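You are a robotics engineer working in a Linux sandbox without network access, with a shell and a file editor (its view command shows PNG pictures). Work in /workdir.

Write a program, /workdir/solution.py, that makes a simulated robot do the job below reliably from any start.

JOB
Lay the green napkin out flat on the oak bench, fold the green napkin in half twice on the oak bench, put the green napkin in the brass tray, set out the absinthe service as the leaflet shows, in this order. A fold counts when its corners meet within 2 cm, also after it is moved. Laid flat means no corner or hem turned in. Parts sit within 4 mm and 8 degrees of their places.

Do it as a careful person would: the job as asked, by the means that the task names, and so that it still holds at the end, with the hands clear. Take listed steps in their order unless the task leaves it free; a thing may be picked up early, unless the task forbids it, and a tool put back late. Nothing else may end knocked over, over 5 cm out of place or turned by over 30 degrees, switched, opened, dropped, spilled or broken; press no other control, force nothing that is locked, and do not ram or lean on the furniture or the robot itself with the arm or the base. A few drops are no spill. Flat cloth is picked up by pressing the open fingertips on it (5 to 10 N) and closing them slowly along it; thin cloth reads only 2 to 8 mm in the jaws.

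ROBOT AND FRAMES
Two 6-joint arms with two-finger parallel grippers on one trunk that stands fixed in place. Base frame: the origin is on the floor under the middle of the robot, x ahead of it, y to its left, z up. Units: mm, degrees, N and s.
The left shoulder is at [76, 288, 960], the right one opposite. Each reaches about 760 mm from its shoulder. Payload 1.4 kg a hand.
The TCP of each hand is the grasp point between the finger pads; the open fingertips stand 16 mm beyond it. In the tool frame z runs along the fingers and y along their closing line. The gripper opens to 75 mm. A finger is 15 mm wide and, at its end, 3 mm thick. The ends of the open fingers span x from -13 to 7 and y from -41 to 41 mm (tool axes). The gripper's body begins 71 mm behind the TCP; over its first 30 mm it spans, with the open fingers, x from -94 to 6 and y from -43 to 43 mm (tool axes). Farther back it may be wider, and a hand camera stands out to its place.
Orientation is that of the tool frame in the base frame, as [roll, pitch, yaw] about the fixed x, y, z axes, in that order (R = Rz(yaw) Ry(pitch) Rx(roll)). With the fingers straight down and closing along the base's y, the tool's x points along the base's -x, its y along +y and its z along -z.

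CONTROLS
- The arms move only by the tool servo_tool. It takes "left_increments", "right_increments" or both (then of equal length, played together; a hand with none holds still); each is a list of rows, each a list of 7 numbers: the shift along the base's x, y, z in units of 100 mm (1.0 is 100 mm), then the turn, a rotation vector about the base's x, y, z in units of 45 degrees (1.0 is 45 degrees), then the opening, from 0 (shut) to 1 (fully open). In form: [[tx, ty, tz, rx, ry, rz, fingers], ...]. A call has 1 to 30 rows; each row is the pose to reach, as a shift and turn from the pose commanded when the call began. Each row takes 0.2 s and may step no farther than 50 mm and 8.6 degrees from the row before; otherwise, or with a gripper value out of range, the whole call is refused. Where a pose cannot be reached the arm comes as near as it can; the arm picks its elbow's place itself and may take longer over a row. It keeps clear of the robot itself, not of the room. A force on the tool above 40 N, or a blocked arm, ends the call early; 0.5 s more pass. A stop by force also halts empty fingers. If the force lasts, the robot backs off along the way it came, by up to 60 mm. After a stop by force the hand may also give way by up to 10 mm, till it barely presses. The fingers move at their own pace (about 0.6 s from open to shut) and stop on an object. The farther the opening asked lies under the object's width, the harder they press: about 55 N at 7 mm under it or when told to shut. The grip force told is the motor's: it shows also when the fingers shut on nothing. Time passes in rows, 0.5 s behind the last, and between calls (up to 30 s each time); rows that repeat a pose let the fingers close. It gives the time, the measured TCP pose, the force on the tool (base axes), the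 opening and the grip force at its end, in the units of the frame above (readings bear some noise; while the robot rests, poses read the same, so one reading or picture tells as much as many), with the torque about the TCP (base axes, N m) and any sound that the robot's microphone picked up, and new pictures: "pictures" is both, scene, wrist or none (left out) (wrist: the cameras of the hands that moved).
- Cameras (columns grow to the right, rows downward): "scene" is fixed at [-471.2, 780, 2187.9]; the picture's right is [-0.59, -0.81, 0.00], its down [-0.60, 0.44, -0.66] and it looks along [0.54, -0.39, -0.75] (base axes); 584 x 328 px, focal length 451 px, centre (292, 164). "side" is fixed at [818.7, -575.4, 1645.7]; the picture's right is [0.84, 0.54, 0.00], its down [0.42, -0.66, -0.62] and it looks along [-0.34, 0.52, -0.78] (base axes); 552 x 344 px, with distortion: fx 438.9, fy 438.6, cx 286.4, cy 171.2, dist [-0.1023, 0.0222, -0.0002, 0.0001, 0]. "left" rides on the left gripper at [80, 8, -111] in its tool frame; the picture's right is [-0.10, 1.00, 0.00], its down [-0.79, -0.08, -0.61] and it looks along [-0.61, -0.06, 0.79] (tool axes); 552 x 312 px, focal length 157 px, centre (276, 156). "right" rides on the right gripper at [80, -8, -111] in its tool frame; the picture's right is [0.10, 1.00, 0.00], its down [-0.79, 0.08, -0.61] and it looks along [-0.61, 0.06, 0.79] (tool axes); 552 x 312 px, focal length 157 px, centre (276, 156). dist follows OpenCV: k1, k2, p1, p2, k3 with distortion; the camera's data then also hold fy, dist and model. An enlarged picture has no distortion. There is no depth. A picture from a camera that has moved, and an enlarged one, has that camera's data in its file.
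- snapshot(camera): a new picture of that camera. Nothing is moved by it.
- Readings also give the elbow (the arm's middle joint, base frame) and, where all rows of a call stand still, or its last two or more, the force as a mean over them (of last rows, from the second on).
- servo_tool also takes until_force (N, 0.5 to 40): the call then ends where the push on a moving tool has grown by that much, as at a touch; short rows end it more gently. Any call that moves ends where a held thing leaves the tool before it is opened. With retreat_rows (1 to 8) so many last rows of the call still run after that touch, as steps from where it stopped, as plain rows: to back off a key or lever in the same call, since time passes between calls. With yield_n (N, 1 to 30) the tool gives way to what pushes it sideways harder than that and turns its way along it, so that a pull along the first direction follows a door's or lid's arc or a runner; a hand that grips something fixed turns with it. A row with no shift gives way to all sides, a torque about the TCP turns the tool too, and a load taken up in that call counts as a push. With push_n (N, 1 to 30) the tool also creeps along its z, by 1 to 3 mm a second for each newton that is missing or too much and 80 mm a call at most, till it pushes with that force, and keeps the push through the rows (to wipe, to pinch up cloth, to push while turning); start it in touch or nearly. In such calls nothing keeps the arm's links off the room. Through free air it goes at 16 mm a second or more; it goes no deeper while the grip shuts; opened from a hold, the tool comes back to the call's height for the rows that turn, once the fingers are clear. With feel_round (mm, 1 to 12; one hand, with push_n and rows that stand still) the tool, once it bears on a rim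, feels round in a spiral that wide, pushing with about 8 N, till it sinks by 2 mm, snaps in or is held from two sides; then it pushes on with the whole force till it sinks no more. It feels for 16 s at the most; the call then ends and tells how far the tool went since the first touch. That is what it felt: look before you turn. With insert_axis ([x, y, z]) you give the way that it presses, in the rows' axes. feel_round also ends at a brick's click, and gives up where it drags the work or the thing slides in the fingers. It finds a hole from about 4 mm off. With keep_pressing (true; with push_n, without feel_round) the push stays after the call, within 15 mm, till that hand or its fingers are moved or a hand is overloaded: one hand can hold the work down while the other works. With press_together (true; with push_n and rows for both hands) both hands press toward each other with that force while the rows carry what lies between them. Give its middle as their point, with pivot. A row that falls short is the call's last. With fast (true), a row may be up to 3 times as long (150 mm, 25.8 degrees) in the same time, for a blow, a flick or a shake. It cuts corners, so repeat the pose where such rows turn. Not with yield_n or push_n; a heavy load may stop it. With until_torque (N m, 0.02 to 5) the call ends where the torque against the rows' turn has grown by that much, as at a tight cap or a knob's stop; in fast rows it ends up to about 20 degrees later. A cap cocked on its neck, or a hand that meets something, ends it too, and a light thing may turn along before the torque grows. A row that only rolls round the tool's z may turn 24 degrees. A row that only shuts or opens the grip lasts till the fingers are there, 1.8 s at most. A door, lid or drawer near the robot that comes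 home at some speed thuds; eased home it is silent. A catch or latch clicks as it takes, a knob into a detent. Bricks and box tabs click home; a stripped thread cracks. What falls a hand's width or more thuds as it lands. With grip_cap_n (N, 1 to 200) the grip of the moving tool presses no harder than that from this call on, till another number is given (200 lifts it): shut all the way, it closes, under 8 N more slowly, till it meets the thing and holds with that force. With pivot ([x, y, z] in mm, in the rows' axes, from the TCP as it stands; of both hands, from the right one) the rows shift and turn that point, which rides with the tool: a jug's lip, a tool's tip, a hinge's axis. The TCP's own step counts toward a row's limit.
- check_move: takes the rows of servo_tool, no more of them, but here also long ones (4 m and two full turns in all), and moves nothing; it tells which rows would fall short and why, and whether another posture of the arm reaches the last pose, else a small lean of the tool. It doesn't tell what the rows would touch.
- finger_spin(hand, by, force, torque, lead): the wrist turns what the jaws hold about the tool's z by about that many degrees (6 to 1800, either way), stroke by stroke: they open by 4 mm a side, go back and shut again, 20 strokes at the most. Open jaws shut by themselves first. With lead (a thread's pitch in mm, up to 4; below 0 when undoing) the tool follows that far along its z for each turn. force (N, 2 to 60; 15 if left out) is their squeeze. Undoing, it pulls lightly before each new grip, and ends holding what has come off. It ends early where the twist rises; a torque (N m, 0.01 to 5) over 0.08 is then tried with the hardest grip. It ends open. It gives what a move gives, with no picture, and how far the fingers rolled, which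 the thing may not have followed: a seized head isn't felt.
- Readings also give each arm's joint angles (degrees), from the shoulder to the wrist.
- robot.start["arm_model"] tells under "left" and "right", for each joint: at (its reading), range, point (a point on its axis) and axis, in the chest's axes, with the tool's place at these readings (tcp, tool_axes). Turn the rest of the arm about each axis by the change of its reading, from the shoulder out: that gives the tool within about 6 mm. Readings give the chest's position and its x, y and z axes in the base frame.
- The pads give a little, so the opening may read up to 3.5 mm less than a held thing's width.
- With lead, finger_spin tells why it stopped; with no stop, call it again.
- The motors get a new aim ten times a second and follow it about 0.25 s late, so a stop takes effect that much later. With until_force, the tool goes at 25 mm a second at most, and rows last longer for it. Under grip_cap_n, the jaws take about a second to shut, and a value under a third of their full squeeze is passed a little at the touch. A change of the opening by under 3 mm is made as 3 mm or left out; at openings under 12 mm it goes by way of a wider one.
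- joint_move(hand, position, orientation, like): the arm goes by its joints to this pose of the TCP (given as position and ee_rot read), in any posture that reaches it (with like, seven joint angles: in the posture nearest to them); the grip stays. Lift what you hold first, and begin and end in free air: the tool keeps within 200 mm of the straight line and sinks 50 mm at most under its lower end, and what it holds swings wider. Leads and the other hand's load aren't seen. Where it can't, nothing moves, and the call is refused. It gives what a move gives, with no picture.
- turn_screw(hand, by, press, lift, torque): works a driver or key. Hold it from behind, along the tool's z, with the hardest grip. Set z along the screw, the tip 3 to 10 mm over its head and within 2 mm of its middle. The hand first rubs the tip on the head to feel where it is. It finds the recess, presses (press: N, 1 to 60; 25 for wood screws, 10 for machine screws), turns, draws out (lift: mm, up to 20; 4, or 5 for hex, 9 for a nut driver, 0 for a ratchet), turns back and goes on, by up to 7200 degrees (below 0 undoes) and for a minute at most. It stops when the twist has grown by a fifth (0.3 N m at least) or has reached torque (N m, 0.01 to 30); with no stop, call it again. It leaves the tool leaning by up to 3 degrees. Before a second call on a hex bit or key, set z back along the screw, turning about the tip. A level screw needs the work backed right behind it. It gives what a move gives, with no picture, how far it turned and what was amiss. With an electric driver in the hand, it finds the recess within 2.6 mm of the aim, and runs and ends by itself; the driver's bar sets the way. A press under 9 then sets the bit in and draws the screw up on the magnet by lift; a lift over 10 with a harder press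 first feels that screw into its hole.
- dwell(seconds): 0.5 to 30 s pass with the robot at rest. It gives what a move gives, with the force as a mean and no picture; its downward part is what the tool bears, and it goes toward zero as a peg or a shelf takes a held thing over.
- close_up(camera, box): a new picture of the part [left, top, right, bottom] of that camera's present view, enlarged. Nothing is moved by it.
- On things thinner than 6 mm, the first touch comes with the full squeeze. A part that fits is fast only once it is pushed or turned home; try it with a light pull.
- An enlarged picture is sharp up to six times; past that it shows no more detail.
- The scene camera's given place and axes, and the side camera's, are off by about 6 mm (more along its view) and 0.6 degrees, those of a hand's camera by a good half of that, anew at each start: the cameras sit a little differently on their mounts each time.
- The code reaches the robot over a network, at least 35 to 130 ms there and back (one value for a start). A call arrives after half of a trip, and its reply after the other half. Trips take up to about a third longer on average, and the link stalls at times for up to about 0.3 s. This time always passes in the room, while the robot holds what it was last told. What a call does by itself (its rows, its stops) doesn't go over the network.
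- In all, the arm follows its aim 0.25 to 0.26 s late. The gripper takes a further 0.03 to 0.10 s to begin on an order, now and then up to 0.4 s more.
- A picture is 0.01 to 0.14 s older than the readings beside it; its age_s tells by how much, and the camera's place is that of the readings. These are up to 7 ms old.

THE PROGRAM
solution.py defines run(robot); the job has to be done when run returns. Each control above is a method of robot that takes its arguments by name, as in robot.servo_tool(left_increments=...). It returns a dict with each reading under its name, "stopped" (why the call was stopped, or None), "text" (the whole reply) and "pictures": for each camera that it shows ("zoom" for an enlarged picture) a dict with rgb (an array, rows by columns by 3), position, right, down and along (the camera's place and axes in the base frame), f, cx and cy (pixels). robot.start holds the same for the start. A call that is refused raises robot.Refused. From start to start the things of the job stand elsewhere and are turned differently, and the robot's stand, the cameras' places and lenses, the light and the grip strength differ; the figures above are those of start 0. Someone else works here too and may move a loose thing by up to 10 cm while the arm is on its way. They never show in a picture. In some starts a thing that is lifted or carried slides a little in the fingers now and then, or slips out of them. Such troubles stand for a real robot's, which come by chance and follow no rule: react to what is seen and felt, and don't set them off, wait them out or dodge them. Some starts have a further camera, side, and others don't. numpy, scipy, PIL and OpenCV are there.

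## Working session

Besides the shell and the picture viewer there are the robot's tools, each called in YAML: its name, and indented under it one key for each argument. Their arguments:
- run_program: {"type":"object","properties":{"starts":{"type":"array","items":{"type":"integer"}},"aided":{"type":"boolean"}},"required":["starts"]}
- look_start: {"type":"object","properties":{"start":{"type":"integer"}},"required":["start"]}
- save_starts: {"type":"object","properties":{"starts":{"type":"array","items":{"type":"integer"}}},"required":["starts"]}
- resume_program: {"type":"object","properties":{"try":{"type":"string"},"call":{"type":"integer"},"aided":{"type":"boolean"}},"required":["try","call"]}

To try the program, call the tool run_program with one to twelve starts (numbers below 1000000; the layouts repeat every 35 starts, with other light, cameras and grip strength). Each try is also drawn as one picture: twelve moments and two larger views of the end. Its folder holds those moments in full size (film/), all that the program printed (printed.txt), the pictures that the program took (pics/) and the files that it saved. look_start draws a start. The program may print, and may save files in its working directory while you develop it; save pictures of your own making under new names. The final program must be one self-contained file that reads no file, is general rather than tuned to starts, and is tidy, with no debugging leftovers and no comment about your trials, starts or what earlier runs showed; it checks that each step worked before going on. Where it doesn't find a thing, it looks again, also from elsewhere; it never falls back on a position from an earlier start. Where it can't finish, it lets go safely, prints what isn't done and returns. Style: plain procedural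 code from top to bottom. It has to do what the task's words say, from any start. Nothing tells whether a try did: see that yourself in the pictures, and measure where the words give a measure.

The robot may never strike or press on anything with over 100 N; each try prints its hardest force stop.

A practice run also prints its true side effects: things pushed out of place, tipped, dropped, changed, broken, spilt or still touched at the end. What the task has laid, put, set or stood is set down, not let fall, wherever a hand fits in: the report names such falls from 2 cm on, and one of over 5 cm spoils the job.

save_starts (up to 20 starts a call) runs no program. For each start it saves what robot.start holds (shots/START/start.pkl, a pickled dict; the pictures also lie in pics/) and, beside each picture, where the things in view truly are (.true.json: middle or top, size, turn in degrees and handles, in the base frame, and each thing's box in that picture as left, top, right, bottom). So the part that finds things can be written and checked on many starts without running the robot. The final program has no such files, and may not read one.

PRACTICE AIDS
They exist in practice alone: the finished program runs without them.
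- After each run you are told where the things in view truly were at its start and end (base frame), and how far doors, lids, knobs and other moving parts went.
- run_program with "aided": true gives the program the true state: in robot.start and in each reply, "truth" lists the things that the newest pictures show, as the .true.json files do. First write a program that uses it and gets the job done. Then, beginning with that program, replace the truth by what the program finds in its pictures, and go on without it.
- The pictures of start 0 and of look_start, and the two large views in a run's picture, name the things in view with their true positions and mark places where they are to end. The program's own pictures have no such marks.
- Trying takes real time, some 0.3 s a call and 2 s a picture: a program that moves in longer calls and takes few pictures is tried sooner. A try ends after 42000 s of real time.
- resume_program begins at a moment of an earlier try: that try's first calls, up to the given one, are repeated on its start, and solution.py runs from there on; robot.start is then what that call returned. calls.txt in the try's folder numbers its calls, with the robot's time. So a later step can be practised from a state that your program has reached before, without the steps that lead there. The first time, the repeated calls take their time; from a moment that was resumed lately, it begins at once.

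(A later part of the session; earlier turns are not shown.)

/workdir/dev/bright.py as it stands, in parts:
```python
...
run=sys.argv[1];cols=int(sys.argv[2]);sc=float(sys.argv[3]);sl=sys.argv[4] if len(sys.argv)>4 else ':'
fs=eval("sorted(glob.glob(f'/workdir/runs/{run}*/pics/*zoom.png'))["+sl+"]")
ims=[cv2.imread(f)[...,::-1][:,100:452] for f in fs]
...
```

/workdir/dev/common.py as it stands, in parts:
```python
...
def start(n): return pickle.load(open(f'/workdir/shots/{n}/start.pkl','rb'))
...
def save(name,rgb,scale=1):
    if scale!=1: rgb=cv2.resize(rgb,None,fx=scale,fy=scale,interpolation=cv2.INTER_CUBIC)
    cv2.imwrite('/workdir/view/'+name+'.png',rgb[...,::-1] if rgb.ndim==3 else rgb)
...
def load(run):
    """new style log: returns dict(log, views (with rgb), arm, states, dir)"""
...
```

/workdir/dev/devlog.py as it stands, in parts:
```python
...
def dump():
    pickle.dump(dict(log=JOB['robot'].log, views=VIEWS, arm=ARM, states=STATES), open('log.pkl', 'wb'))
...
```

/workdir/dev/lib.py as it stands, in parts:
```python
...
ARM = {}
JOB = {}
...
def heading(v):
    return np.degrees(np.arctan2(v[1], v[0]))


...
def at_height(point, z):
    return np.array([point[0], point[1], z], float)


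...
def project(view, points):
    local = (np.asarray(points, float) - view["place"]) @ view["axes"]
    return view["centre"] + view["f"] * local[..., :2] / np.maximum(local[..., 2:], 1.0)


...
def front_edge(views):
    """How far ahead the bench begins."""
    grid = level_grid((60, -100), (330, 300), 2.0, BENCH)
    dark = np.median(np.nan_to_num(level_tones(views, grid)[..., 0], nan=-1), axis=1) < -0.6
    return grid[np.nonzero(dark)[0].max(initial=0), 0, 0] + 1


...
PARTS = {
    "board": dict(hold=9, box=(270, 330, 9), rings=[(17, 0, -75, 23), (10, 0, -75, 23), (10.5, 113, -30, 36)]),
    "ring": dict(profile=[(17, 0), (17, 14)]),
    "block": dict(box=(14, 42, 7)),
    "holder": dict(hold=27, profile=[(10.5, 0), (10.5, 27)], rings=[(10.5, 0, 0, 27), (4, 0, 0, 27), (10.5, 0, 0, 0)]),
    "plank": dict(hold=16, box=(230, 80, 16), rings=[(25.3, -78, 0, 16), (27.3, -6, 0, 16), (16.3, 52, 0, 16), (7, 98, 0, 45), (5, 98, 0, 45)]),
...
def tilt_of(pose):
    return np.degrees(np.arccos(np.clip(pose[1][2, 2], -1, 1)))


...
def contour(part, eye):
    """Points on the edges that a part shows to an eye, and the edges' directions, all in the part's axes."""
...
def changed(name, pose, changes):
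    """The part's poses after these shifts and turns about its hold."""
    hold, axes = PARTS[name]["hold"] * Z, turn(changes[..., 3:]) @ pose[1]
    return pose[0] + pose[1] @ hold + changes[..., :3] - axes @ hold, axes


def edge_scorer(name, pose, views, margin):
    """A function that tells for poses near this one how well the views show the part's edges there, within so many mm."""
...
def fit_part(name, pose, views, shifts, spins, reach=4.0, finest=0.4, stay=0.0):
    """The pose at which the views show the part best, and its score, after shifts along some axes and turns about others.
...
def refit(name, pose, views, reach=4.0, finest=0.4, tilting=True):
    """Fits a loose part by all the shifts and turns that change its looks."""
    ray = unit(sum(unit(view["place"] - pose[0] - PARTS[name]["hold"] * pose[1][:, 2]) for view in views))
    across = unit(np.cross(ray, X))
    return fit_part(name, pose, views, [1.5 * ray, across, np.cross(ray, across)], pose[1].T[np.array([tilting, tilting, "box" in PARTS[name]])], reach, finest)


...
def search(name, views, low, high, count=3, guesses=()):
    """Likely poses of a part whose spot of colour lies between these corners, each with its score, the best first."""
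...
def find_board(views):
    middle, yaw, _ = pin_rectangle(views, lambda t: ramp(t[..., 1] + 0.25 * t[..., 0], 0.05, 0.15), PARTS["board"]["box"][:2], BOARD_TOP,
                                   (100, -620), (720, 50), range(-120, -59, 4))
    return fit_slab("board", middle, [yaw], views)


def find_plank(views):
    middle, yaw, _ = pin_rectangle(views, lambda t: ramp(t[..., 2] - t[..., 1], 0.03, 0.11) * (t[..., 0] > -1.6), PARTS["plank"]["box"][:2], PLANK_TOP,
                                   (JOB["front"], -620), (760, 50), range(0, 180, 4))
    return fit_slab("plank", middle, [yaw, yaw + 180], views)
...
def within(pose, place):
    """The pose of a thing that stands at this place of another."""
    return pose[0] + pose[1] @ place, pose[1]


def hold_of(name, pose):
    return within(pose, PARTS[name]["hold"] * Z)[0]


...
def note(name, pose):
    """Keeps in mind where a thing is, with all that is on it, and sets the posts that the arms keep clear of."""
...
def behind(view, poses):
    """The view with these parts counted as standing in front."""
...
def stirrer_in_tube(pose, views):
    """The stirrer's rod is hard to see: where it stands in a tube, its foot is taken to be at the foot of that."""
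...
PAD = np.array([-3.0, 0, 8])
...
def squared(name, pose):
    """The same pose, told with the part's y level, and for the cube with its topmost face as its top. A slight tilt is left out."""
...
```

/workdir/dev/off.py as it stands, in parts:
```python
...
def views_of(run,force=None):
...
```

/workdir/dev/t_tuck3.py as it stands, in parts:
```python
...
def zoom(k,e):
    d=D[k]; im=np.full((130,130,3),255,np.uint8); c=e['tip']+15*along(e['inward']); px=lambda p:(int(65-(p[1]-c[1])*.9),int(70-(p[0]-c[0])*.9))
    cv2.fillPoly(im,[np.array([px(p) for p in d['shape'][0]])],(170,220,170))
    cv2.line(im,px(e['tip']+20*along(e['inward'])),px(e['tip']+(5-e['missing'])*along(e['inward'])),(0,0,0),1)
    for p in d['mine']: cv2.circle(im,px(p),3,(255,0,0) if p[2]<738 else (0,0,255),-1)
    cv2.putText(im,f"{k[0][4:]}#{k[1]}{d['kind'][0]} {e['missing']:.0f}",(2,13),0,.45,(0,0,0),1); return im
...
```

```bash
cd /workdir; for r in 099_start333 100_start352 100_start365 102_start402 102_start404 109_start426 109_start445 125_start458 126_start472 126_start484; do echo "--- $r"; grep -n -B4 -A3 "left the tool" runs/$r/dev.txt | grep -E "left the tool|== plan|== park|examine|shut|stock" | cut -c1-150; done; sed -n '/def slide_tray/,$p' dev/src/35_fold.py; grep -n -A22 "def see_tray\|def parking_place" dev/src/*.py | cut -d- -f3- | head -60
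```

```text
--- 099_start333
74-examine cube [-6.5  1.6 -0.6] t2/90 0.74
75-== plan cube 89 right lean 10 body->12 cam->-168 q=[ 22.  22. 143.  25.  88.  10.] right lean 10 body->-86 cam->94 q=[ 9. 42. 70. 67. 80. 95.] 890
77-shut #241 t=459.7 right p=[ 197.7 -226.4  754. ] miss=[-3.   2.  -1.7] r=0.4 F=[0.1, -0.4, 1.7] open=15.6 gf=12.0
78:!! call 243 stopped in row 7 (right hand): the held thing left the tool; the commanded pose is now the measured one []
81-examine plank [-2.9 10.  -1.5] t0/0 0.53
82-examine cube [-5.5  4.2 -0.6] t1/90 0.67
83-== plan cube 39 right lean 0 body->-180 cam->-168 q=[ 22.  15. 145.  20.  90.  10.] right lean 0 body->-180 cam->94 q=[13. 43. 66. 71. 90. 98.] 889
85-shut #267 t=503.6 right p=[ 230.5 -224.4  763.7] miss=[-0.7 -0.2 -0.7] r=0.3 F=[-0.3, 0.4, 1.1] open=15.5 gf=12.7
86:!! call 268 stopped in row 8 (right hand): the held thing left the tool; the commanded pose is now the measured one []
89-examine plank [-3.2 10.4 -1.5] t0/0 0.51
118-examine stirrer [-0.7  7.2  0.6] t2/0 0.62
119-== plan stirrer 2 right lean 10 body->-165 cam->-165 q=[-11.  14. 116.  41.  86. -25.] right lean 10 body->-161 cam->-161 q=[ -4.  43.  54.  74.  
121-shut #354 t=656.2 right p=[ 361.7 -364.4  862. ] miss=[ 0.1 -0.7  0.6] r=0.4 F=[0.7, -0.4, 2.4] open=11.6 gf=31.9
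122:!! call 355 stopped in row 6 (right hand): the held thing left the tool; the commanded pose is now the measured one []
125-examine plank [-4.1 10.  -1.5] t0/0 0.56
--- 100_start352
157-examine bowl [-1.8 -0.   0.5] t0/0 0.79
158-== plan bowl 13 right lean 0 body->-180 cam->90 q=[ 20.  22. 131.  27.  90. 110.] right lean 0 body->-180 cam->88 q=[ 10.  46.  57.  77.  90. 102.
160-shut #553 t=1191.0 right p=[ 323.4 -159.8  769.9] miss=[-1.6 -1.  -1.6] r=0.2 F=[-0.1, -0.2, 0.1] open=54.6 gf=23.6
161:!! call 555 stopped in row 7 (right hand): the held thing left the tool; the commanded pose is now the measured one []
164-examine plank [-3.1 -1.3  1.1] t0/0 0.59
--- 100_start365
24:!! call 377 stopped in row 8 (right hand): the held thing left the tool; the commanded pose is now the measured one []
177-examine bowl [ 3.  -3.8  1.7] t1/0 0.74
178-== plan bowl 13 right lean 0 body->-180 cam->-90 q=[ 15.  12. 146.  22.  90. -75.] right lean 0 body->-180 cam->-91 q=[ -18.   42.   64.   74.   9
180-shut #1089 t=1466.4 right p=[ 275.9 -287.2  772.4] miss=[-0.6  0.2 -0.3] r=0.7 F=[0.3, -0.4, 4.1] open=54.7 gf=21.1
181:!! call 1091 stopped in row 5 (right hand): the held thing left the tool; the commanded pose is now the measured one []
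184-examine plank [ 3.1 -7.3  1.2] t0/0 0.48
--- 102_start402
180-examine bowl [6.9 8.1 0.9] t1/0 0.72
181-== plan bowl 14 right lean 0 body->-180 cam->90 q=[ 19.  16. 140.  23.  90. 109.] right lean 0 body->-180 cam->77 q=[ 11.  44.  60.  75.  90. 114.
183-shut #627 t=1375.5 right p=[ 291.9 -171.1  770.7] miss=[-1.1  1.3 -1.2] r=0.3 F=[0.7, -0.7, -0.6] open=55.0 gf=21.7
184:!! call 629 stopped in row 5 (right hand): the held thing left the tool; the commanded pose is now the measured one []
187-examine plank [ 9.8 14.9 -0.3] t0/0 0.53
--- 102_start404
119-examine glass [-10.5  -3.    1. ] t1/0 0.69
120-== plan glass 4 right lean 0 body->-180 cam->-165 q=[-11.  -8. 150.  38.  90. -26.] right lean 0 body->-180 cam->-166 q=[10. 40. 65. 75. 90. -5.] 
122-shut #589 t=1434.9 right p=[ 192.9 -346.3  824. ] miss=[-2.1  0.4 -1. ] r=0.3 F=[0.3, -0.2, 1.7] open=54.9 gf=30.9
123:!! call 591 stopped in row 4 (right hand): the held thing left the tool; the commanded pose is now the measured one []
126-examine plank [-7.1 -3.5  0.5] t0/0 0.55
204-examine stopper [-8.1 -1.7  2.6] t1/0 0.78
205-== plan stopper 30 right lean 30 body->-0 cam->180 q=[ 28.  35. 126.  46.  76.  25.] right lean 30 body->-76 cam->104 q=[ 2. 39. 73. 74. 61. 76.] 
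207-shut #813 t=1845.5 right p=[ 178.  -169.8  776.7] miss=[-3.7 -0.3  0.2] r=0.7 F=[0.5, -1.3, 0.2] open=26.7 gf=30.7
208:!! call 814 stopped in row 5 (right hand): the held thing left the tool; the commanded pose is now the measured one []
211-examine plank [-6.1 -3.8  0.5] t0/0 0.57
--- 109_start426
96:!! call 402 stopped in row 9 (right hand): the held thing left the tool; the commanded pose is now the measured one []
114:!! call 496 stopped in row 30 (left hand): the held thing left the tool; the commanded pose is now the measured one []
--- 109_start445
127:!! call 490 stopped in row 9 (right hand): the held thing left the tool; the commanded pose is now the measured one []
--- 125_start458
77:!! call 385 stopped in row 10 (left hand): the held thing left the tool; the commanded pose is now the measured one []
--- 126_start472
3-examine glass [ 4.1 11.3 -1. ] t86/86 0.55
4-== park glass 128 [ 387. -289.  742.] 0 right lean 25 body->153 cam->-83 q=[ 55.  50.  88.  38. 115. -46.] right lean 70 body->-150 cam->-150 q=[-18
6-shut #64 t=143.8 right p=[381.7 -17.4 769.7] miss=[ 0.2  0.4 -1.2] r=0.1 F=[-0.8, 1.8, 2.9] open=54.7 gf=32.5
7:!! call 66 stopped in row 7 (right hand): the held thing left the tool; the commanded pose is now the measured one []
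10-examine glass [   5.6 -131.1    0.7] t90/86 0.07
--- 126_start484
103:!! call 523 stopped in row 14 (left hand): the held thing left the tool; the commanded pose is now the measured one []
def slide_tray(goal):
    """Draws the tray along the bench to the goal, with the shut fingers hooked behind its wall."""
    for margin in (20, 20, 25, 30, 40, None):
        middle, yaw = JOB["tray"]
        way = (goal - middle) * [1, 1, 0]
        if length(way) < (margin or 45):
            return
        if not margin:
            raise Unfinished("the tray does not slide")
        normal = along(yaw + 90 * round((heading(way) - yaw) / 90))
        wall = at_height(middle, 765) + 113 * normal + np.cross(Z, normal) * np.clip(113 * np.cross(normal, way)[2] / (normal @ way), -90, 90)
        axes = min((pointing(heading(normal) + spin, lean) for spin in (90, -90) for lean in (0, -12, 12, -24, 24)),
                   key=lambda axes: sum(strain("left", spot, axes) for spot in (wall, wall + way)) + 100 * (1 + axes[2, 2]))
        travel({"left": (wall - 13 * normal + 90 * Z, axes)}, grip=0)
        raise_by(["left"], -90, 20)
        move("left", wall + way + 9 * unit(way), step=12, free=False)
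        show('left', 'slid')  #dev
        shift({"left": 8 * Z - 12 * unit(way)}, 10, free=False)
        raise_by(["left"], 90)
        JOB["tray"] = see_tray(goal)


def parking_place(middle, yaw):
    """Where the tray is out of the lane and clear of the other things."""
    y = max(middle[1], JOB["lane"] + 228 + 120 * abs(along(yaw)).sum())
    posts = np.array(JOB["posts"])
    for x in np.arange(max(middle[0], JOB["front"] + 170), max(JOB["front"] + 110, 320), -10):
        if (cdist(np.array(rim_posts(np.array([x, y, 0]), yaw))[:, :2], posts[:, :2]) - posts[:, 2]).min() > 15:
            break
    return np.array([x, y, TRAY_RIM])


def take_closed_corner(tip, inward):
    """Pins the folded napkin inside its closed corner with one finger and sweeps the corner up against it with the other."""
    width = 50
    spot = tip + (35 - width / 2) * along(inward)
    axes = turn(4 * along(inward - 90)) @ stances({"left": (spot, [inward], JOB["tray"][0], -20)})[0]["left"]
    pose = touching(spot, axes, 0) + 2 * Z, axes
    travel({"left": (pose[0] + 80 * Z, axes)}, grip=width)
    set_down({"left": pose}, 4, 3)
    work_fingers({"left": (width - 15) / 2 * along(inward)}, 15)
    raise_by(["left"], 0.5, push=-2 * Z, free=False)
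    set_fingers("left", 0, grip_cap_n=6)
    say('bite', ARM['left']['opening'], end='/'); jaws(['left'], 'bite')  #dev
    grip_ruck(["left"])
    say(ARM['left']['opening'], end=' ')  #dev
    return holds("left")


def trailed(path, bearing):
    """The headings that the towed napkin's diagonal takes at the points of this path."""
    bearings = []
    for step in np.diff(path, axis=0):
        bearing += np.degrees(np.sin(np.radians(heading(step) - bearing)) * length(step) / 140)
        bearings.append(bearing)
    return np.array(bearings)


def tow(bearing, middle, yaw):
    """Draws the folded napkin, low and by the corner that the left hand holds, over the rim and square into the tray."""
    place, axes = ARM["left"]["aim"]
    arrival = 103 + wrap(yaw + 45 - 103, 90)
    start, end = at_height(place, 0), at_height(middle, 0) + 103 * along(arrival + 5)
    shares = np.linspace(0, 1, 25)[:, None]
    paths = [(1 - shares) ** 2 * start + 2 * shares * (1 - shares) * (end - arm * length(end - start) * along(arrival + lead)) + shares ** 2 * end
             for lead in range(-60, 61) for arm in [np.interp(lead, [25, 60], [0.5, 0.95])]]
    path = min(paths, key=lambda path: abs(trailed(path, bearing)[-1] + 6 - arrival))
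    heights = np.interp(np.arange(1, 25), [0, 3, 20, 24], [16, 45, 45, 18])
    log('   tow', arrival, trailed(path, bearing)[::4].round(), path[::4, :2].round().tolist())  #dev
    carry([{"left": (at_height(point, BENCH + 16 + height), turn((now - bearing) * Z) @ axes)}
           for point, height, now in zip(path[1:], heights, trailed(path, bearing))][2::3], 14)
    return arrival


def tuck_in(corners, middle, yaw):
    """Presses the shut fingers on that corner of the folded napkin which lies farthest out of the tray, and draws it in."""
    sides = along(np.array([yaw, yaw + 90]))
    offsets = (corners - middle) @ sides.T
    offset = offsets[abs(offsets).max(1).argmax()]
    spot = next(spot for spot in np.linspace(offset, offsets.mean(0), 20)[4:] if abs(spot).max() < 95)
    spot, way = at_height(middle, BENCH) + spot @ sides, (np.sign(offset) * NAPKIN / 4 - offset) @ sides
    axes = dragging("left", [spot, spot + way])[0]
    travel({"left": (touching(spot, axes, 0) + 70 * Z, axes)}, grip=0)
    raise_by(["left"], -58, 15, free=False)
    raise_by(["left"], -6, push=-3 * Z, free=False)
    shift({"left": 0.85 * way}, 7, free=False)
    ease_off(["left"], 70)


def put_in_tray(shape):
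    """Takes the folded napkin into the tray and sees that it lies inside it."""
    bearing = 135
    stand_back("right")
    for _ in range(5):
        JOB["tray"] = middle, yaw = see_tray(JOB["tray"][0])
        corners = four_corners(shape)
        near, reach = corners.mean(0), abs((shape[0] - middle) @ along(np.array([yaw, yaw + 90])).T).max()
        log('   in tray?', round(reach)); is_quarter(shape) if _ else None  #dev
        if reach < TRAY[0] / 2:
            return
        if length(near - middle) < 75:
            tuck_in(corners, middle, yaw)
        else:
            tip = corners[np.argmax(corners @ along(bearing))]
            bearing = heading(tip - near)
            if take_closed_corner(tip, bearing + 180):
                mark('took')  #dev
                bearing = tow(bearing, middle, yaw)
            set_fingers("left", 40)
            shift({"left": 25 * Z + 10 * along(bearing)}, 12, free=False)
            raise_by(["left"], 90)
            near = fingertips("left") - 110 * along(bearing)
        say('tow', spread(spy('tray', middle, 180)), end='; '); mark('towed')  #dev
        shape = outline(inspect("left", square_round(near, 170), 2, 20, 380)) or find_napkin(np.array([400, JOB["lane"] + 100, BENCH]), 260)
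    raise Unfinished("the napkin is not wholly in the tray")
dev/src/35_fold.py:178:def see_tray(near):
    """The tray's middle and heading, seen by the left hand from over this place, or from elsewhere."""
    for middle, half in ((near, 190), (near, 280), (np.array([400, 420, BENCH]), 330)):
        middle, yaw, score = find_tray(inspect("left", square_round(middle, half), 2, 18, 2.1 * half))
        log('   tray', middle.round(), yaw, round(score, 2))  #dev
        if score > 0.3:
            return middle, yaw
    raise Unfinished("the tray is not to be seen")


def rim_posts(middle, yaw):
    edge = np.linspace(-1, 1, 8)
    return [(*(middle + 120 * (i * along(yaw) + j * along(yaw + 90)))[:2], 8, TRAY_RIM) for i in edge for j in edge if max(abs(i), abs(j)) == 1]


def slide_tray(goal):
    """Draws the tray along the bench to the goal, with the shut fingers hooked behind its wall."""
    for margin in (20, 20, 25, 30, 40, None):
        middle, yaw = JOB["tray"]
        way = (goal - middle) * [1, 1, 0]
        if length(way) < (margin or 45):
            return
        if not margin:

dev/src/35_fold.py:215:def parking_place(middle, yaw):
    """Where the tray is out of the lane and clear of the other things."""
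    y = max(middle[1], JOB["lane"] + 228 + 120 * abs(along(yaw)).sum())
    posts = np.array(JOB["posts"])
    for x in np.arange(max(middle[0], JOB["front"] + 170), max(JOB["front"] + 110, 320), -10):
        if (cdist(np.array(rim_posts(np.array([x, y, 0]), yaw))[:, :2], posts[:, :2]) - posts[:, 2]).min() > 15:
            break
    return np.array([x, y, TRAY_RIM])


def take_closed_corner(tip, inward):
    """Pins the folded napkin inside its closed corner with one finger and sweeps the corner up against it with the other."""
    width = 50
    spot = tip + (35 - width / 2) * along(inward)
    axes = turn(4 * along(inward - 90)) @ stances({"left": (spot, [inward], JOB["tray"][0], -20)})[0]["left"]
    pose = touching(spot, axes, 0) + 2 * Z, axes
    travel({"left": (pose[0] + 80 * Z, axes)}, grip=width)
    set_down({"left": pose}, 4, 3)
    work_fingers({"left": (width - 15) / 2 * along(inward)}, 15)
    raise_by(["left"], 0.5, push=-2 * Z, free=False)
    set_fingers("left", 0, grip_cap_n=6)
    say('bite', ARM['left']['opening'], end='/'); jaws(['left'], 'bite')  #dev
    grip_ruck(["left"])
```

```bash
cd /workdir; python3 - <<'E'
import glob,re,collections
import numpy as np
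D=collections.defaultdict(list)
for f in sorted(glob.glob('runs/1[0-2]*/dev.txt')):
    s=int(re.search(r'start(\d+)',f)[1]); t=open(f).read()
    T=[(np.array(a.split(),float),float(b)) for a,b in re.findall(r'   tray \[(.*?)\] (\S+)',t)]
    if len(T)>1 and 'mark parked' in t:
        out=[]; last=T[0]
        for p,y in T[1:]:
            if np.linalg.norm(p-last[0])>15: out.append(f"({(p-T[0][0])[0]:.0f},{(p-T[0][0])[1]:.0f}){(y-T[0][1]+45)%90-45:+.0f}"); last=(p,y)
        if out: D[s%35].append(f"y{(T[0][1]+45)%90-45:.0f}"+''.join(out))
for k in sorted(D): print(k,' | '.join(D[k]))
E
```

```text
0 y-2(1,33)-0(1,9)+0 | y-2(1,33)-1 | y-2(1,34)-1
1 y1(1,100)-1(0,9)+0 | y2(-1,99)-4 | y1(0,107)-2
2 y-13(3,92)-4(-3,12)-6 | y-13(5,93)-4 | y-13(5,95)-4
3 y14(-20,66)+0(-6,8)-1 | y14(-36,57)-4
4 y16(-4,95)+3(0,13)+1
6 y29(-11,73)+4(3,29)+8 | y29(-15,69)+4 | y29(-13,72)+3
7 y1(-43,91)-6(-62,98)-4(-29,23)-11(-14,18)-10 | y0(-40,92)-6(-59,102)-4 | y2(-45,93)-6
8 y6(2,85)-0(-7,108)-8(-6,3)-8 | y6(-2,86)-2
10 y-8(0,81)-2(-1,4)-1 | y-9(0,80)-1
11 y-17(11,138)-6(-12,19)-11 | y-18(9,138)-7
12 y26(-20,82)+3(0,14)+6 | y26(-7,79)+4 | y26(-23,88)+4
13 y-24(6,37)-1(-3,13)-3 | y-25(9,37)-1
14 y-14(-63,129)-0(-77,136)+0(-34,-5)-2(-14,16)-1 | y-15(-62,130)+0(-77,133)-1
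16 y-3(-1,49)+0(2,10)-0 | y-4(-1,50)+1 | y-3(-1,50)+1
17 y34(-8,126)+4(-5,141)+4(10,27)+7(2,13)+6 | y34(-17,123)+7(-12,146)+5
18 y8(-33,109)-2(-15,12)-5 | y8(-57,108)-7(-78,116)-6
19 y-19(-20,199)-12(-38,223)-9(-21,29)-14 | y-19(-20,199)-11(-38,223)-8
20 y-28(5,41)-4
21 y4(-2,84)-0
22 y21(-36,50)-3 | y20(-31,56)-0
23 y-34(15,153)-7(3,173)-5 | y-33(13,79)-10(-4,175)-9(-13,36)-10(-4,12)-10
24 y11(-45,5)+3(-56,20)+2
25 y-30(5,30)-4 | y-30(5,36)-6
26 y-28(-19,106)-1(-33,120)+1
27 y-13(6,47)-2 | y-14(-1,47)-1(-2,8)-3
29 y-4(5,49)-1 | y-4(4,47)-2 | y-4(3,52)-0
30 y14(-9,141)+6 | y14(-14,138)+8 | y14(-14,138)+7
31 y-16(8,127)-7
32 y22(-91,99)-10(-39,24)-20(-18,15)-18 | y22(-91,98)-12
33 y11(-3,105)+2
34 y-20(3,60)-3(-3,17)-5 | y-21(6,64)-4
```

```bash
cd /workdir/dev; cat > t_rod.py <<'E'
from off import *
from common import save, tile
V=views_of('129_start1066','right'); N={v['n']:v for v in V}
JOB.update(things={},seated=[],others=[],blocked=[],front=front_edge(V[:24]))
own=[v for v in V[:24] if v['hand']=='right']
note('board',find_board(own)[0]); pl,s=find_plank([N[k] for k in range(735,746,2)]); note('plank',pl)
print('plank',pl[0].round(1),heading(pl[1][:,0]),s)
a,b,c=N[714],N[716],N[717]
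for v in (a,b,c): v['opening']=12; v.pop('clear',0)
a.update(place=b['place'],axes=b['axes'],tool=b['tool']); place,axes=b['tool']; print(place.round(1),axes.round(2))
pose=(place+axes@PAD-110*Z,STILL); cl=axes[:,1]
pose,score=fit_part('stirrer',pose,[a,b],[Z,np.cross(Z,cl)/2,cl/3],[np.cross(cl,Z)],2,0.3,0.03); print('fit',(pose[0]-(place+axes@PAD-110*Z)).round(1),score)
ang=np.arange(-12,12,0.15); feet,tu=changed('stirrer',pose,np.outer(ang,np.r_[0*Z,cl]))
for vs in ([a],[b],[a,b]):
    sc=edge_scorer('tip',pose,vs,0.3)(feet,tu); k=np.argmax(sc-0.02*np.log1p(ang**2)); print(ang[k].round(2),sc[k].round(2),(100*sc[50:112:2]).astype(int))
pose=feet[k],tu[k]
so=JOB['things']['socket']; so=(at_height(so[0],760),so[1])
f,s=fit_part('socket',so,[behind(c,{'stirrer':pose})],[X,Y],[],2.5,.3,.01); print('socket',so[0].round(1),f[0].round(1),s,'tip',pose[0].round(1))
ims=[]
for v in (a,b,c):
    im=cv2.resize(v['rgb'],None,fx=3,fy=3,interpolation=cv2.INTER_CUBIC)
    for n,p,col in (('stirrer',pose,(0,255,255)),('socket',f,(0,0,255))):
        if n=='socket' and v is a: continue
        pts,_=contour(PARTS[n],(v['place']-p[0])@p[1])
        for u in project(v,p[0]+pts@p[1].T): cv2.circle(im,tuple((3*u+1).round().astype(int)),1,col,-1)
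    u=int(3*project(v,pose[0])[0]); ims.append(im[:,u-200:u+200])
save('z',np.hstack(ims))
E
python3 t_rod.py
```

```text
agree 0.9343696027633851
plank [ 497.2 -250.3  740.3] -87.49533803400355 0.32227827401432524
[ 499.9 -344.8  925.8] [[-0.31  0.95  0.06]
 [ 0.93  0.31 -0.17]
 [-0.18 -0.   -0.98]]
fit [-1.4 -0.3 -0.3] 0.41092584326331477
3.15 0.37 [16 17 18 19 20 19 19 20 21 21 21 22 23 23 23 22 22 22 23 21 19 18 18 21
 27 36 36 30 20 14  8]
0.0 0.26 [18 19 20 21 22 23 24 24 23 24 24 25 27 26 25 26 25 23 20 17 15 13 13 12
 14 18 22 19 13  5  2]
3.3 0.34 [20 21 22 23 24 24 25 25 25 26 26 27 28 28 28 28 27 26 25 23 19 18 18 19
 24 31 34 28 19 11  6]Traceback (most recent call last):
  File "/workdir/dev/t_rod.py", line 18, in <module>
    f,s=fit_part('socket',so,[behind(c,{'stirrer':pose})],[X,Y],[],2.5,.3,.01); print('socket',so[0].round(1),f[0].round(1),s,'tip',pose[0].round(1))
                              ~~~~~~^^^^^^^^^^^^^^^^^^^^
  File "/workdir/dev/lib.py", line 2185, in behind
    covers = list(view["other"])
                  ~~~~^^^^^^^^^
KeyError: 'other'
```

View /workdir/view/z.png

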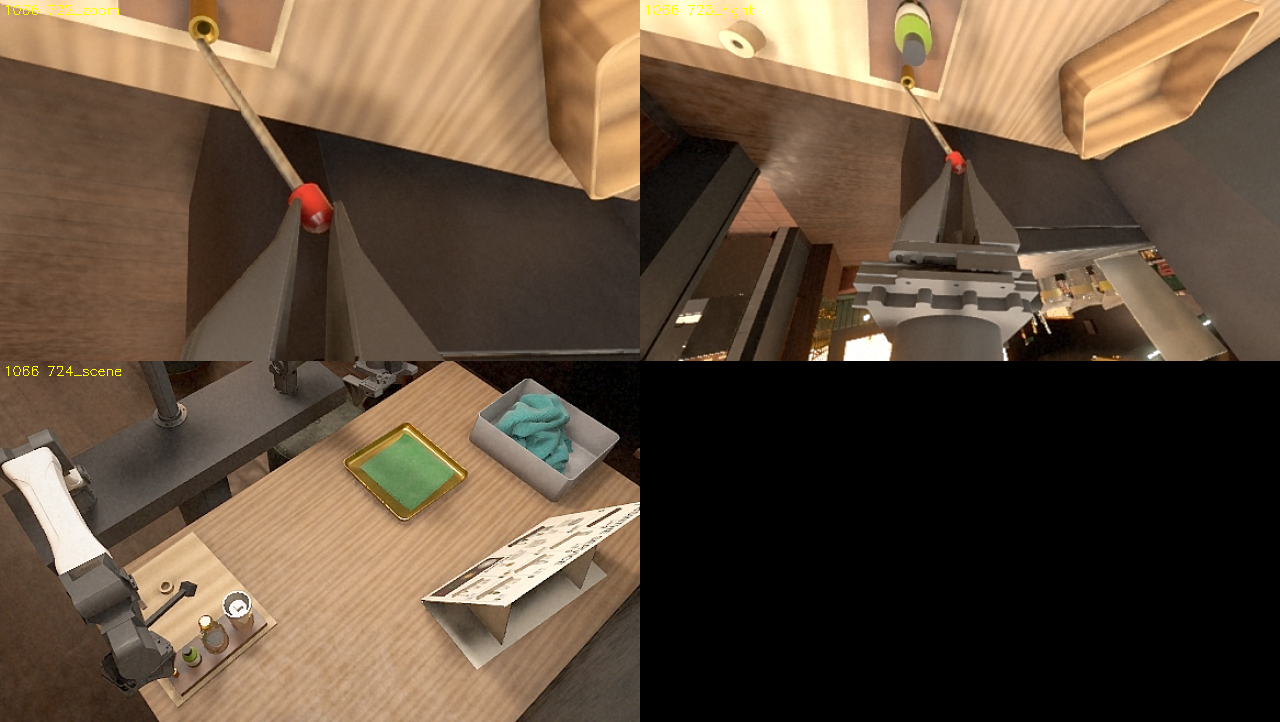

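```bash
cd /workdir/dev; sed -i "s/for v in (a,b,c): v\['opening'\]=12;/for v in (a,b,c): v['other']=V[0]['other'][:1]*[0,0,0,0]; v['opening']=12;/" t_rod.py; python3 t_rod.py | tail -1
```

```text
socket [ 501.5 -348.2  760. ] [ 502.  -347.5  760. ] 0.5357331837324842 tip [ 497.9 -343.2  808.4]
```

View /workdir/view/z.png

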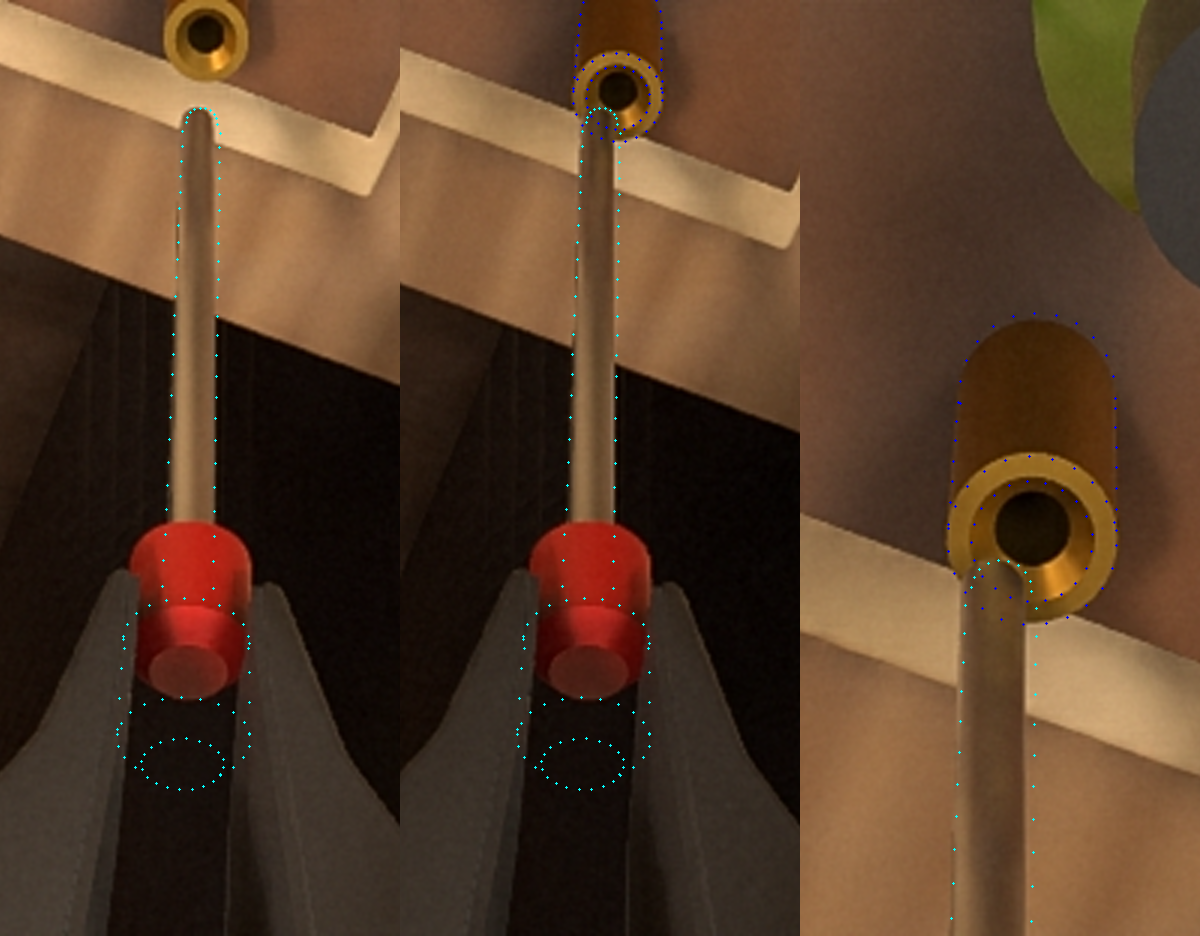

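```bash
cd /workdir/dev; cat > t_rod2.py <<'E'
from off import *
from common import save, tile
V=views_of('129_start1066','right'); N={v['n']:v for v in V}
JOB.update(things={},seated=[],others=[],blocked=[],front=front_edge(V[:24]))
own=[v for v in V[:24] if v['hand']=='right']
note('board',find_board(own)[0]); note('board',refit('board',JOB['things']['board'],own+V[24:30],3,1.2,False)[0]); h=JOB['things']['holder']; print('holder',h[0].round(1))
vs=[N[699],N[701]]; spot=within(h,111*Z)[0]
p,s=search('stirrer',vs,spot-30,spot+30,1,[h])[0]; print('found',hold_of('stirrer',p).round(1),tilt_of(p),s, 'holder refit',refit('holder',h,vs,3,.4,False))
p=squared('stirrer',stirrer_in_tube(p,vs)); N[706]['opening']=28
f,s=fit_part('stirrer',p,[N[706]],[X,Y],[],3); print('pick',hold_of('stirrer',f).round(1),s,N[706]['tool'][0].round(1))
ims=[]
for v,q in ((vs[0],p),(vs[1],p),(N[706],f)):
    im=v['rgb'].copy(); pts,_=contour(PARTS['stirrer'],(v['place']-q[0])@q[1])
    for u in project(v,q[0]+pts@q[1].T): cv2.circle(im,tuple(u.round().astype(int)),0,(0,255,255),-1)
    ims.append(im)
row=[]
for d in sorted(glob.glob('/workdir/runs/12[89]_*')):
    fs=sorted(glob.glob(d+'/pics/*zoom.png'),key=lambda f:-int(os.path.basename(f).split('_')[0]))[:16]
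    for f in fs:
        im=cv2.imread(f)[...,::-1]; c=im[150:290,240:312].astype(int)
        if ((c[...,0]>2*c[...,1])&(c[...,0]>70)).sum()>900 and ((im[:120,:,0]>2.5*im[:120,:,1].astype(int))&(im[:120,:,0]>90)).sum()<50:
            t=im[:,207:345].copy(); cv2.putText(t,d[-4:]+' '+os.path.basename(f).split('_')[0],(2,305),0,.5,(255,255,0),1); row.append(t); break
row+=[row[0]*0]*(24-len(row))
save('z',np.vstack([np.hstack(ims),np.hstack(row[:12]),np.hstack(row[12:])]))
E
python3 t_rod2.py
```

```text
holder [ 356.5 -370.   743.5]
found [ 356.6 -374.2  856. ] 1.2957970873198963 0.6247306342070934 holder refit ((array([ 356.03111943, -370.51615708,  745.95754102]), array([[ 0.04925399,  0.99878629,  0.        ],
       [-0.99878629,  0.04925399,  0.        ],
       [ 0.        ,  0.        ,  1.        ]])), np.float64(0.4354267041986445))
pick [ 357.2 -372.4  856. ] 0.3947692113966583 [ 356.4 -367.7  896.1]
```

View /workdir/view/z.png

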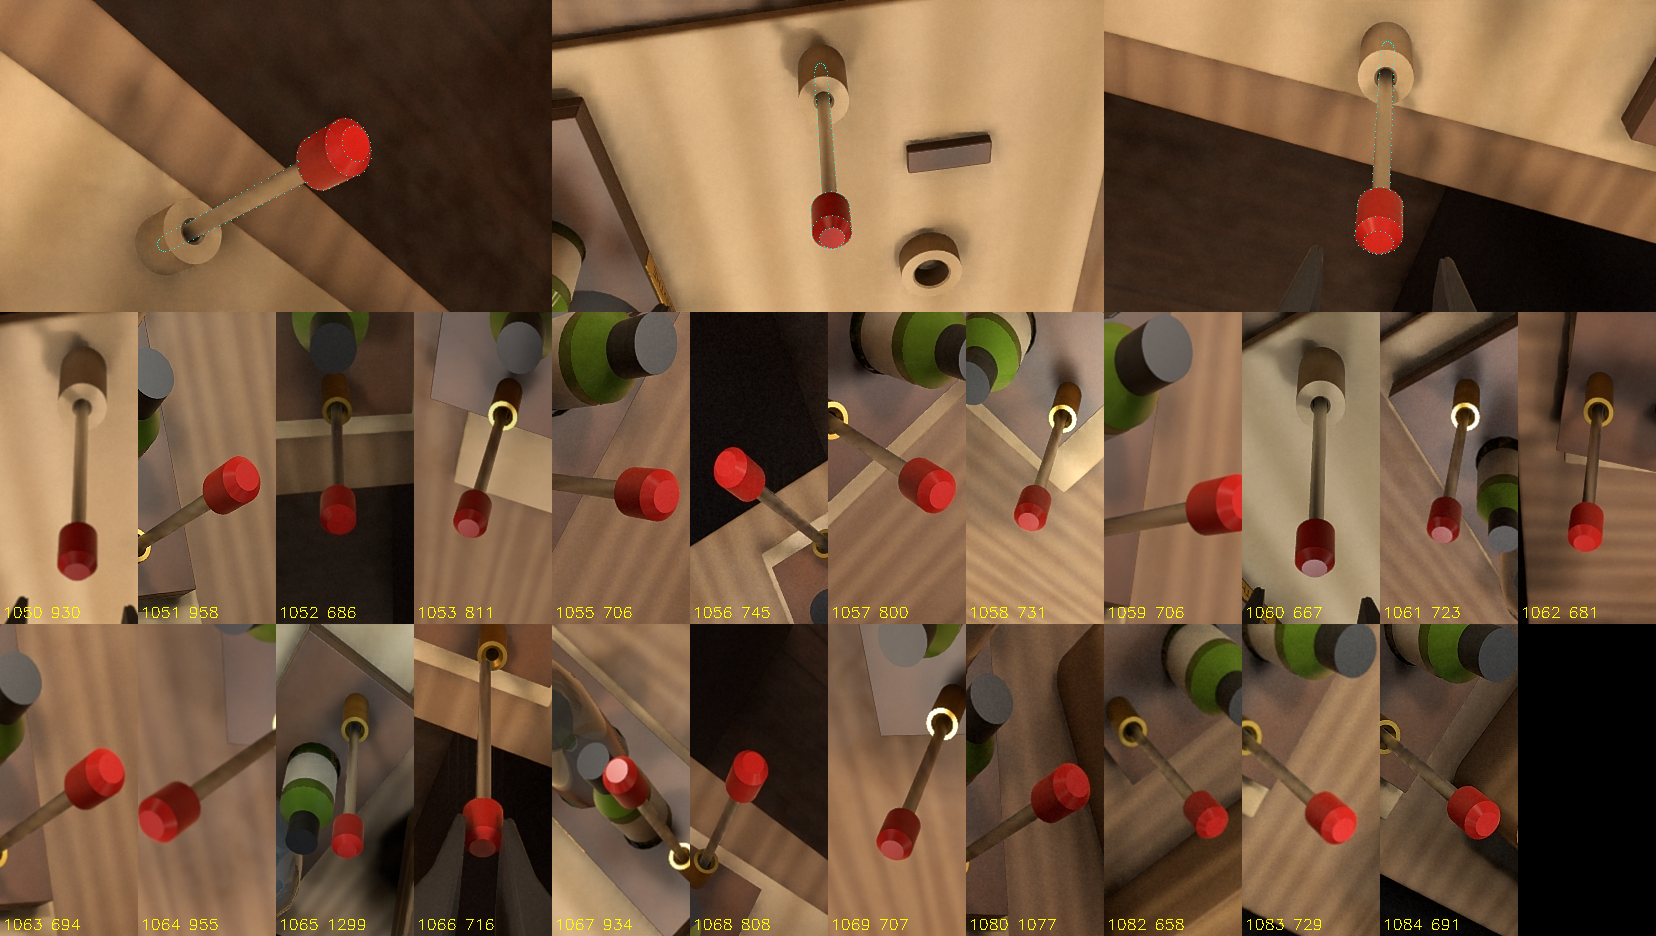

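```bash
cd /workdir/dev; nproc; cat > t_rod3.py <<'E'
from off import *
from multiprocessing import Pool
def one(d):
    r=os.path.basename(d); V=views_of(r,'right'); Zs=[v for v in V if v['name']=='zoom']
    out=[]
    for i in range(1,len(Zs)-1):
        if Zs[i+1]['n']==Zs[i]['n']+1 and Zs[i]['n']-Zs[i-1]['n']<=3 and Zs[i]['tool'][0][1]<0 and abs(Zs[i-1]['tool'][0][2]-Zs[i]['tool'][0][2]-20)<5: out.append(Zs[i-1:i+2])
    for t in out:
        for v in t: v['other']=np.zeros((1,4)); v.pop('clear',0)
    return r,out,dict(ARM['right']),JOB['bench']
if __name__=='__main__':
    R=Pool(3).map(one,sorted(glob.glob('/workdir/runs/12[89]_*')+glob.glob('/workdir/runs/113_*')))
    pickle.dump(R,open('held.pkl','wb')); print([len(r[1]) for r in R])
E
time OMP_NUM_THREADS=1 python3 t_rod3.py | tail -1; grep -n -A22 "^def seen\|^def clear_part\|^def tones" src/20_cam.py | head -70
```

```text
2
[7, 7, 8, 7, 8, 8, 7, 6, 7, 7, 9, 7, 8, 4, 8, 11, 7, 8, 9, 8, 9, 7, 6, 7, 7, 5, 10, 7, 6, 9, 8, 6, 7, 7, 7, 7]
91:def seen(view, points):
92-    """Which of these points lie in the picture, and not behind the hand or the trunk."""
93-    if "clear" not in view:
94-        view["clear"] = (~hidden(view)).astype(np.uint8) * 255
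95-    ahead, up = TRUNK - view["place"][[0, 2]]
96-    sight = points - view["place"]
97-    return (sample(view["clear"], project(view, points)) > 250) & (sight @ view["axes"][:, 2] > 10) & (sight @ (-up, 0, ahead) > 0)
98-
99-
100-def blur(image, sigma, weight=None):
101-    if weight is None:
102-        return cv2.GaussianBlur(image.astype(np.float32), (0, 0), sigma)
103-    total = np.maximum(blur(weight, sigma), 1e-4)
104-    if image.ndim == 3:
105-        weight, total = weight[..., None], total[..., None]
106-    return blur(image * weight, sigma) / total
107-
108-
109-def grain(view, grid):
110-    """The bench as seen from straight above with only its fine pattern left, and where that holds."""
111-    colour = sample(view["rgb"].astype(np.float32), project(view, grid))
112-    valid = seen(view, grid) & (length(grid - view["place"]) < 2.6 * (view["place"][2] - BENCH))
113-    light = np.log(colour.sum(2) + 30)
real	4m41.955s
user	8m24.442s
sys	0m15.535s
```

```bash
cd /workdir/dev; cat > t_rod4.py <<'E'
from off import *
from common import save, tile
R=pickle.load(open('held.pkl','rb')); row=[]
for r,out,arm,bench in R:
    ARM['right']=arm; JOB['bench']=bench
    a,b,c=out[-1]; im=b['rgb'].astype(int)
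    if ((im[...,0]>2*im[...,1])&(im[...,0]>60))[150:290,230:320].sum()<500: continue
    for v in (a,b,c): v['opening']=12
    a.update(place=b['place'],axes=b['axes'],tool=b['tool']); place,axes=b['tool']; cl=axes[:,1]; cr=np.cross(Z,cl)
    p0=(place+axes@PAD-110*Z,STILL); sh=[Z,cr/2,cl/3]
    fits=[fit_part('stirrer',(p0[0]-dz*Z,p0[1]),[a,b],sh,[cr],2,0.3,0.03) for dz in (0,6,12)]
    print(r[-4:],*[f"({(f[0][0]-p0[0])@cr:.1f},{(f[0][0]-p0[0])[2]:.1f}) {f[1]:.2f}" for f in fits],end=' ')
    pose=max(fits,key=lambda f:f[1]+.03*(f is fits[0]))[0]
    ang=np.arange(-12,12,0.15); feet,tu=changed('stirrer',pose,np.outer(ang,np.r_[0*Z,cl]))
    sc=edge_scorer('tip',pose,[a,b],0.3)(feet,tu)-0.02*np.log1p(ang**2); k=np.argmax(sc); print('tip',ang[k].round(1),sc[k].round(2),sc[abs(ang-ang[k])>1].max().round(2))
    pose=feet[k],tu[k]; im=b['rgb'].copy(); pts,_=contour(PARTS['stirrer'],(b['place']-pose[0])@pose[1])
    for u in project(b,pose[0]+pts@pose[1].T): cv2.circle(im,tuple(u.round().astype(int)),0,(0,255,255),-1)
    t=im[:,230:322].copy(); cv2.putText(t,r[-4:],(2,305),0,.5,(255,255,0),1); row.append(t)
row+=[row[0]*0]*(34-len(row)); save('z',np.vstack([np.hstack(row[:17]),np.hstack(row[17:34])]))
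E
python3 t_rod4.py
```

```text
1000 (-0.2,0.8) 0.48 (-0.2,0.8) 0.48 (-0.5,-12.1) 0.25 tip 0.0 0.36 0.17
1001 (-0.4,0.5) 0.38 (-4.5,-5.1) 0.48 (-0.4,-11.3) 0.23 tip 0.0 0.28 0.13
1002 (-0.3,-0.5) 0.53 (-0.6,-1.0) 0.53 (-0.6,-0.9) 0.53 tip -0.1 0.43 0.2
1006 (-0.3,-0.4) 0.51 (-0.6,-0.9) 0.52 (0.3,-12.5) 0.35 tip -0.3 0.39 0.21
1007 (-0.5,0.0) 0.50 (-1.3,-1.1) 0.52 (-0.5,-11.1) 0.32 tip -0.3 0.41 0.2
1011 (0.0,-1.0) 0.43 (-0.9,-3.0) 0.46 (-0.2,-12.3) 0.26 tip -0.3 0.4 0.13
1051 (0.0,-2.1) 0.59 (-0.3,-2.6) 0.60 (-0.3,-2.5) 0.60 tip 0.0 0.5 0.27
1052 (0.3,-0.9) 0.37 (-0.1,-1.5) 0.37 (0.5,-13.8) 0.20 tip 0.2 0.25 0.13
1055 (0.1,0.4) 0.54 (0.1,0.4) 0.55 (-0.1,-12.0) 0.32 tip 0.0 0.46 0.22
1057 (-0.2,-0.9) 0.50 (-0.6,-1.5) 0.51 (0.2,-13.6) 0.29 tip -0.1 0.45 0.23
1059 (-0.1,-1.8) 0.61 (-0.3,-2.3) 0.61 (-0.2,-2.1) 0.61 tip 0.0 0.44 0.28
1062 (0.3,-1.9) 0.53 (-0.2,-2.6) 0.53 (-0.9,-9.1) 0.48 tip 1.1 0.44 0.26
1063 (-0.3,0.3) 0.53 (-0.4,0.2) 0.53 (0.0,-12.3) 0.32 tip -0.1 0.46 0.21
1065 (-0.1,-0.9) 0.41 (-0.8,-1.8) 0.42 (-0.2,-11.9) 0.22 tip -0.3 0.25 0.11
1066 (0.2,-0.3) 0.41 (0.6,-11.7) 0.54 (0.3,-12.0) 0.54 tip 0.2 0.4 0.24
1067 (0.8,0.0) 0.53 (0.5,-0.3) 0.52 (0.6,-0.3) 0.52 tip 0.5 0.45 0.2
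1080 (-0.2,1.1) 0.51 (-0.1,1.1) 0.51 (0.1,-11.9) 0.36 tip -0.1 0.35 0.19
1082 (0.3,-1.2) 0.50 (-3.4,-6.2) 0.58 (-5.1,-8.9) 0.61 tip -0.1 0.5 0.29
1083 (1.0,-0.7) 0.46 (0.1,-2.2) 0.44 (-0.3,-12.4) 0.32 tip 0.3 0.39 0.15
1084 (-0.4,-0.5) 0.47 (-0.9,-1.2) 0.48 (-1.5,-12.0) 0.28 tip -0.3 0.44 0.21
```

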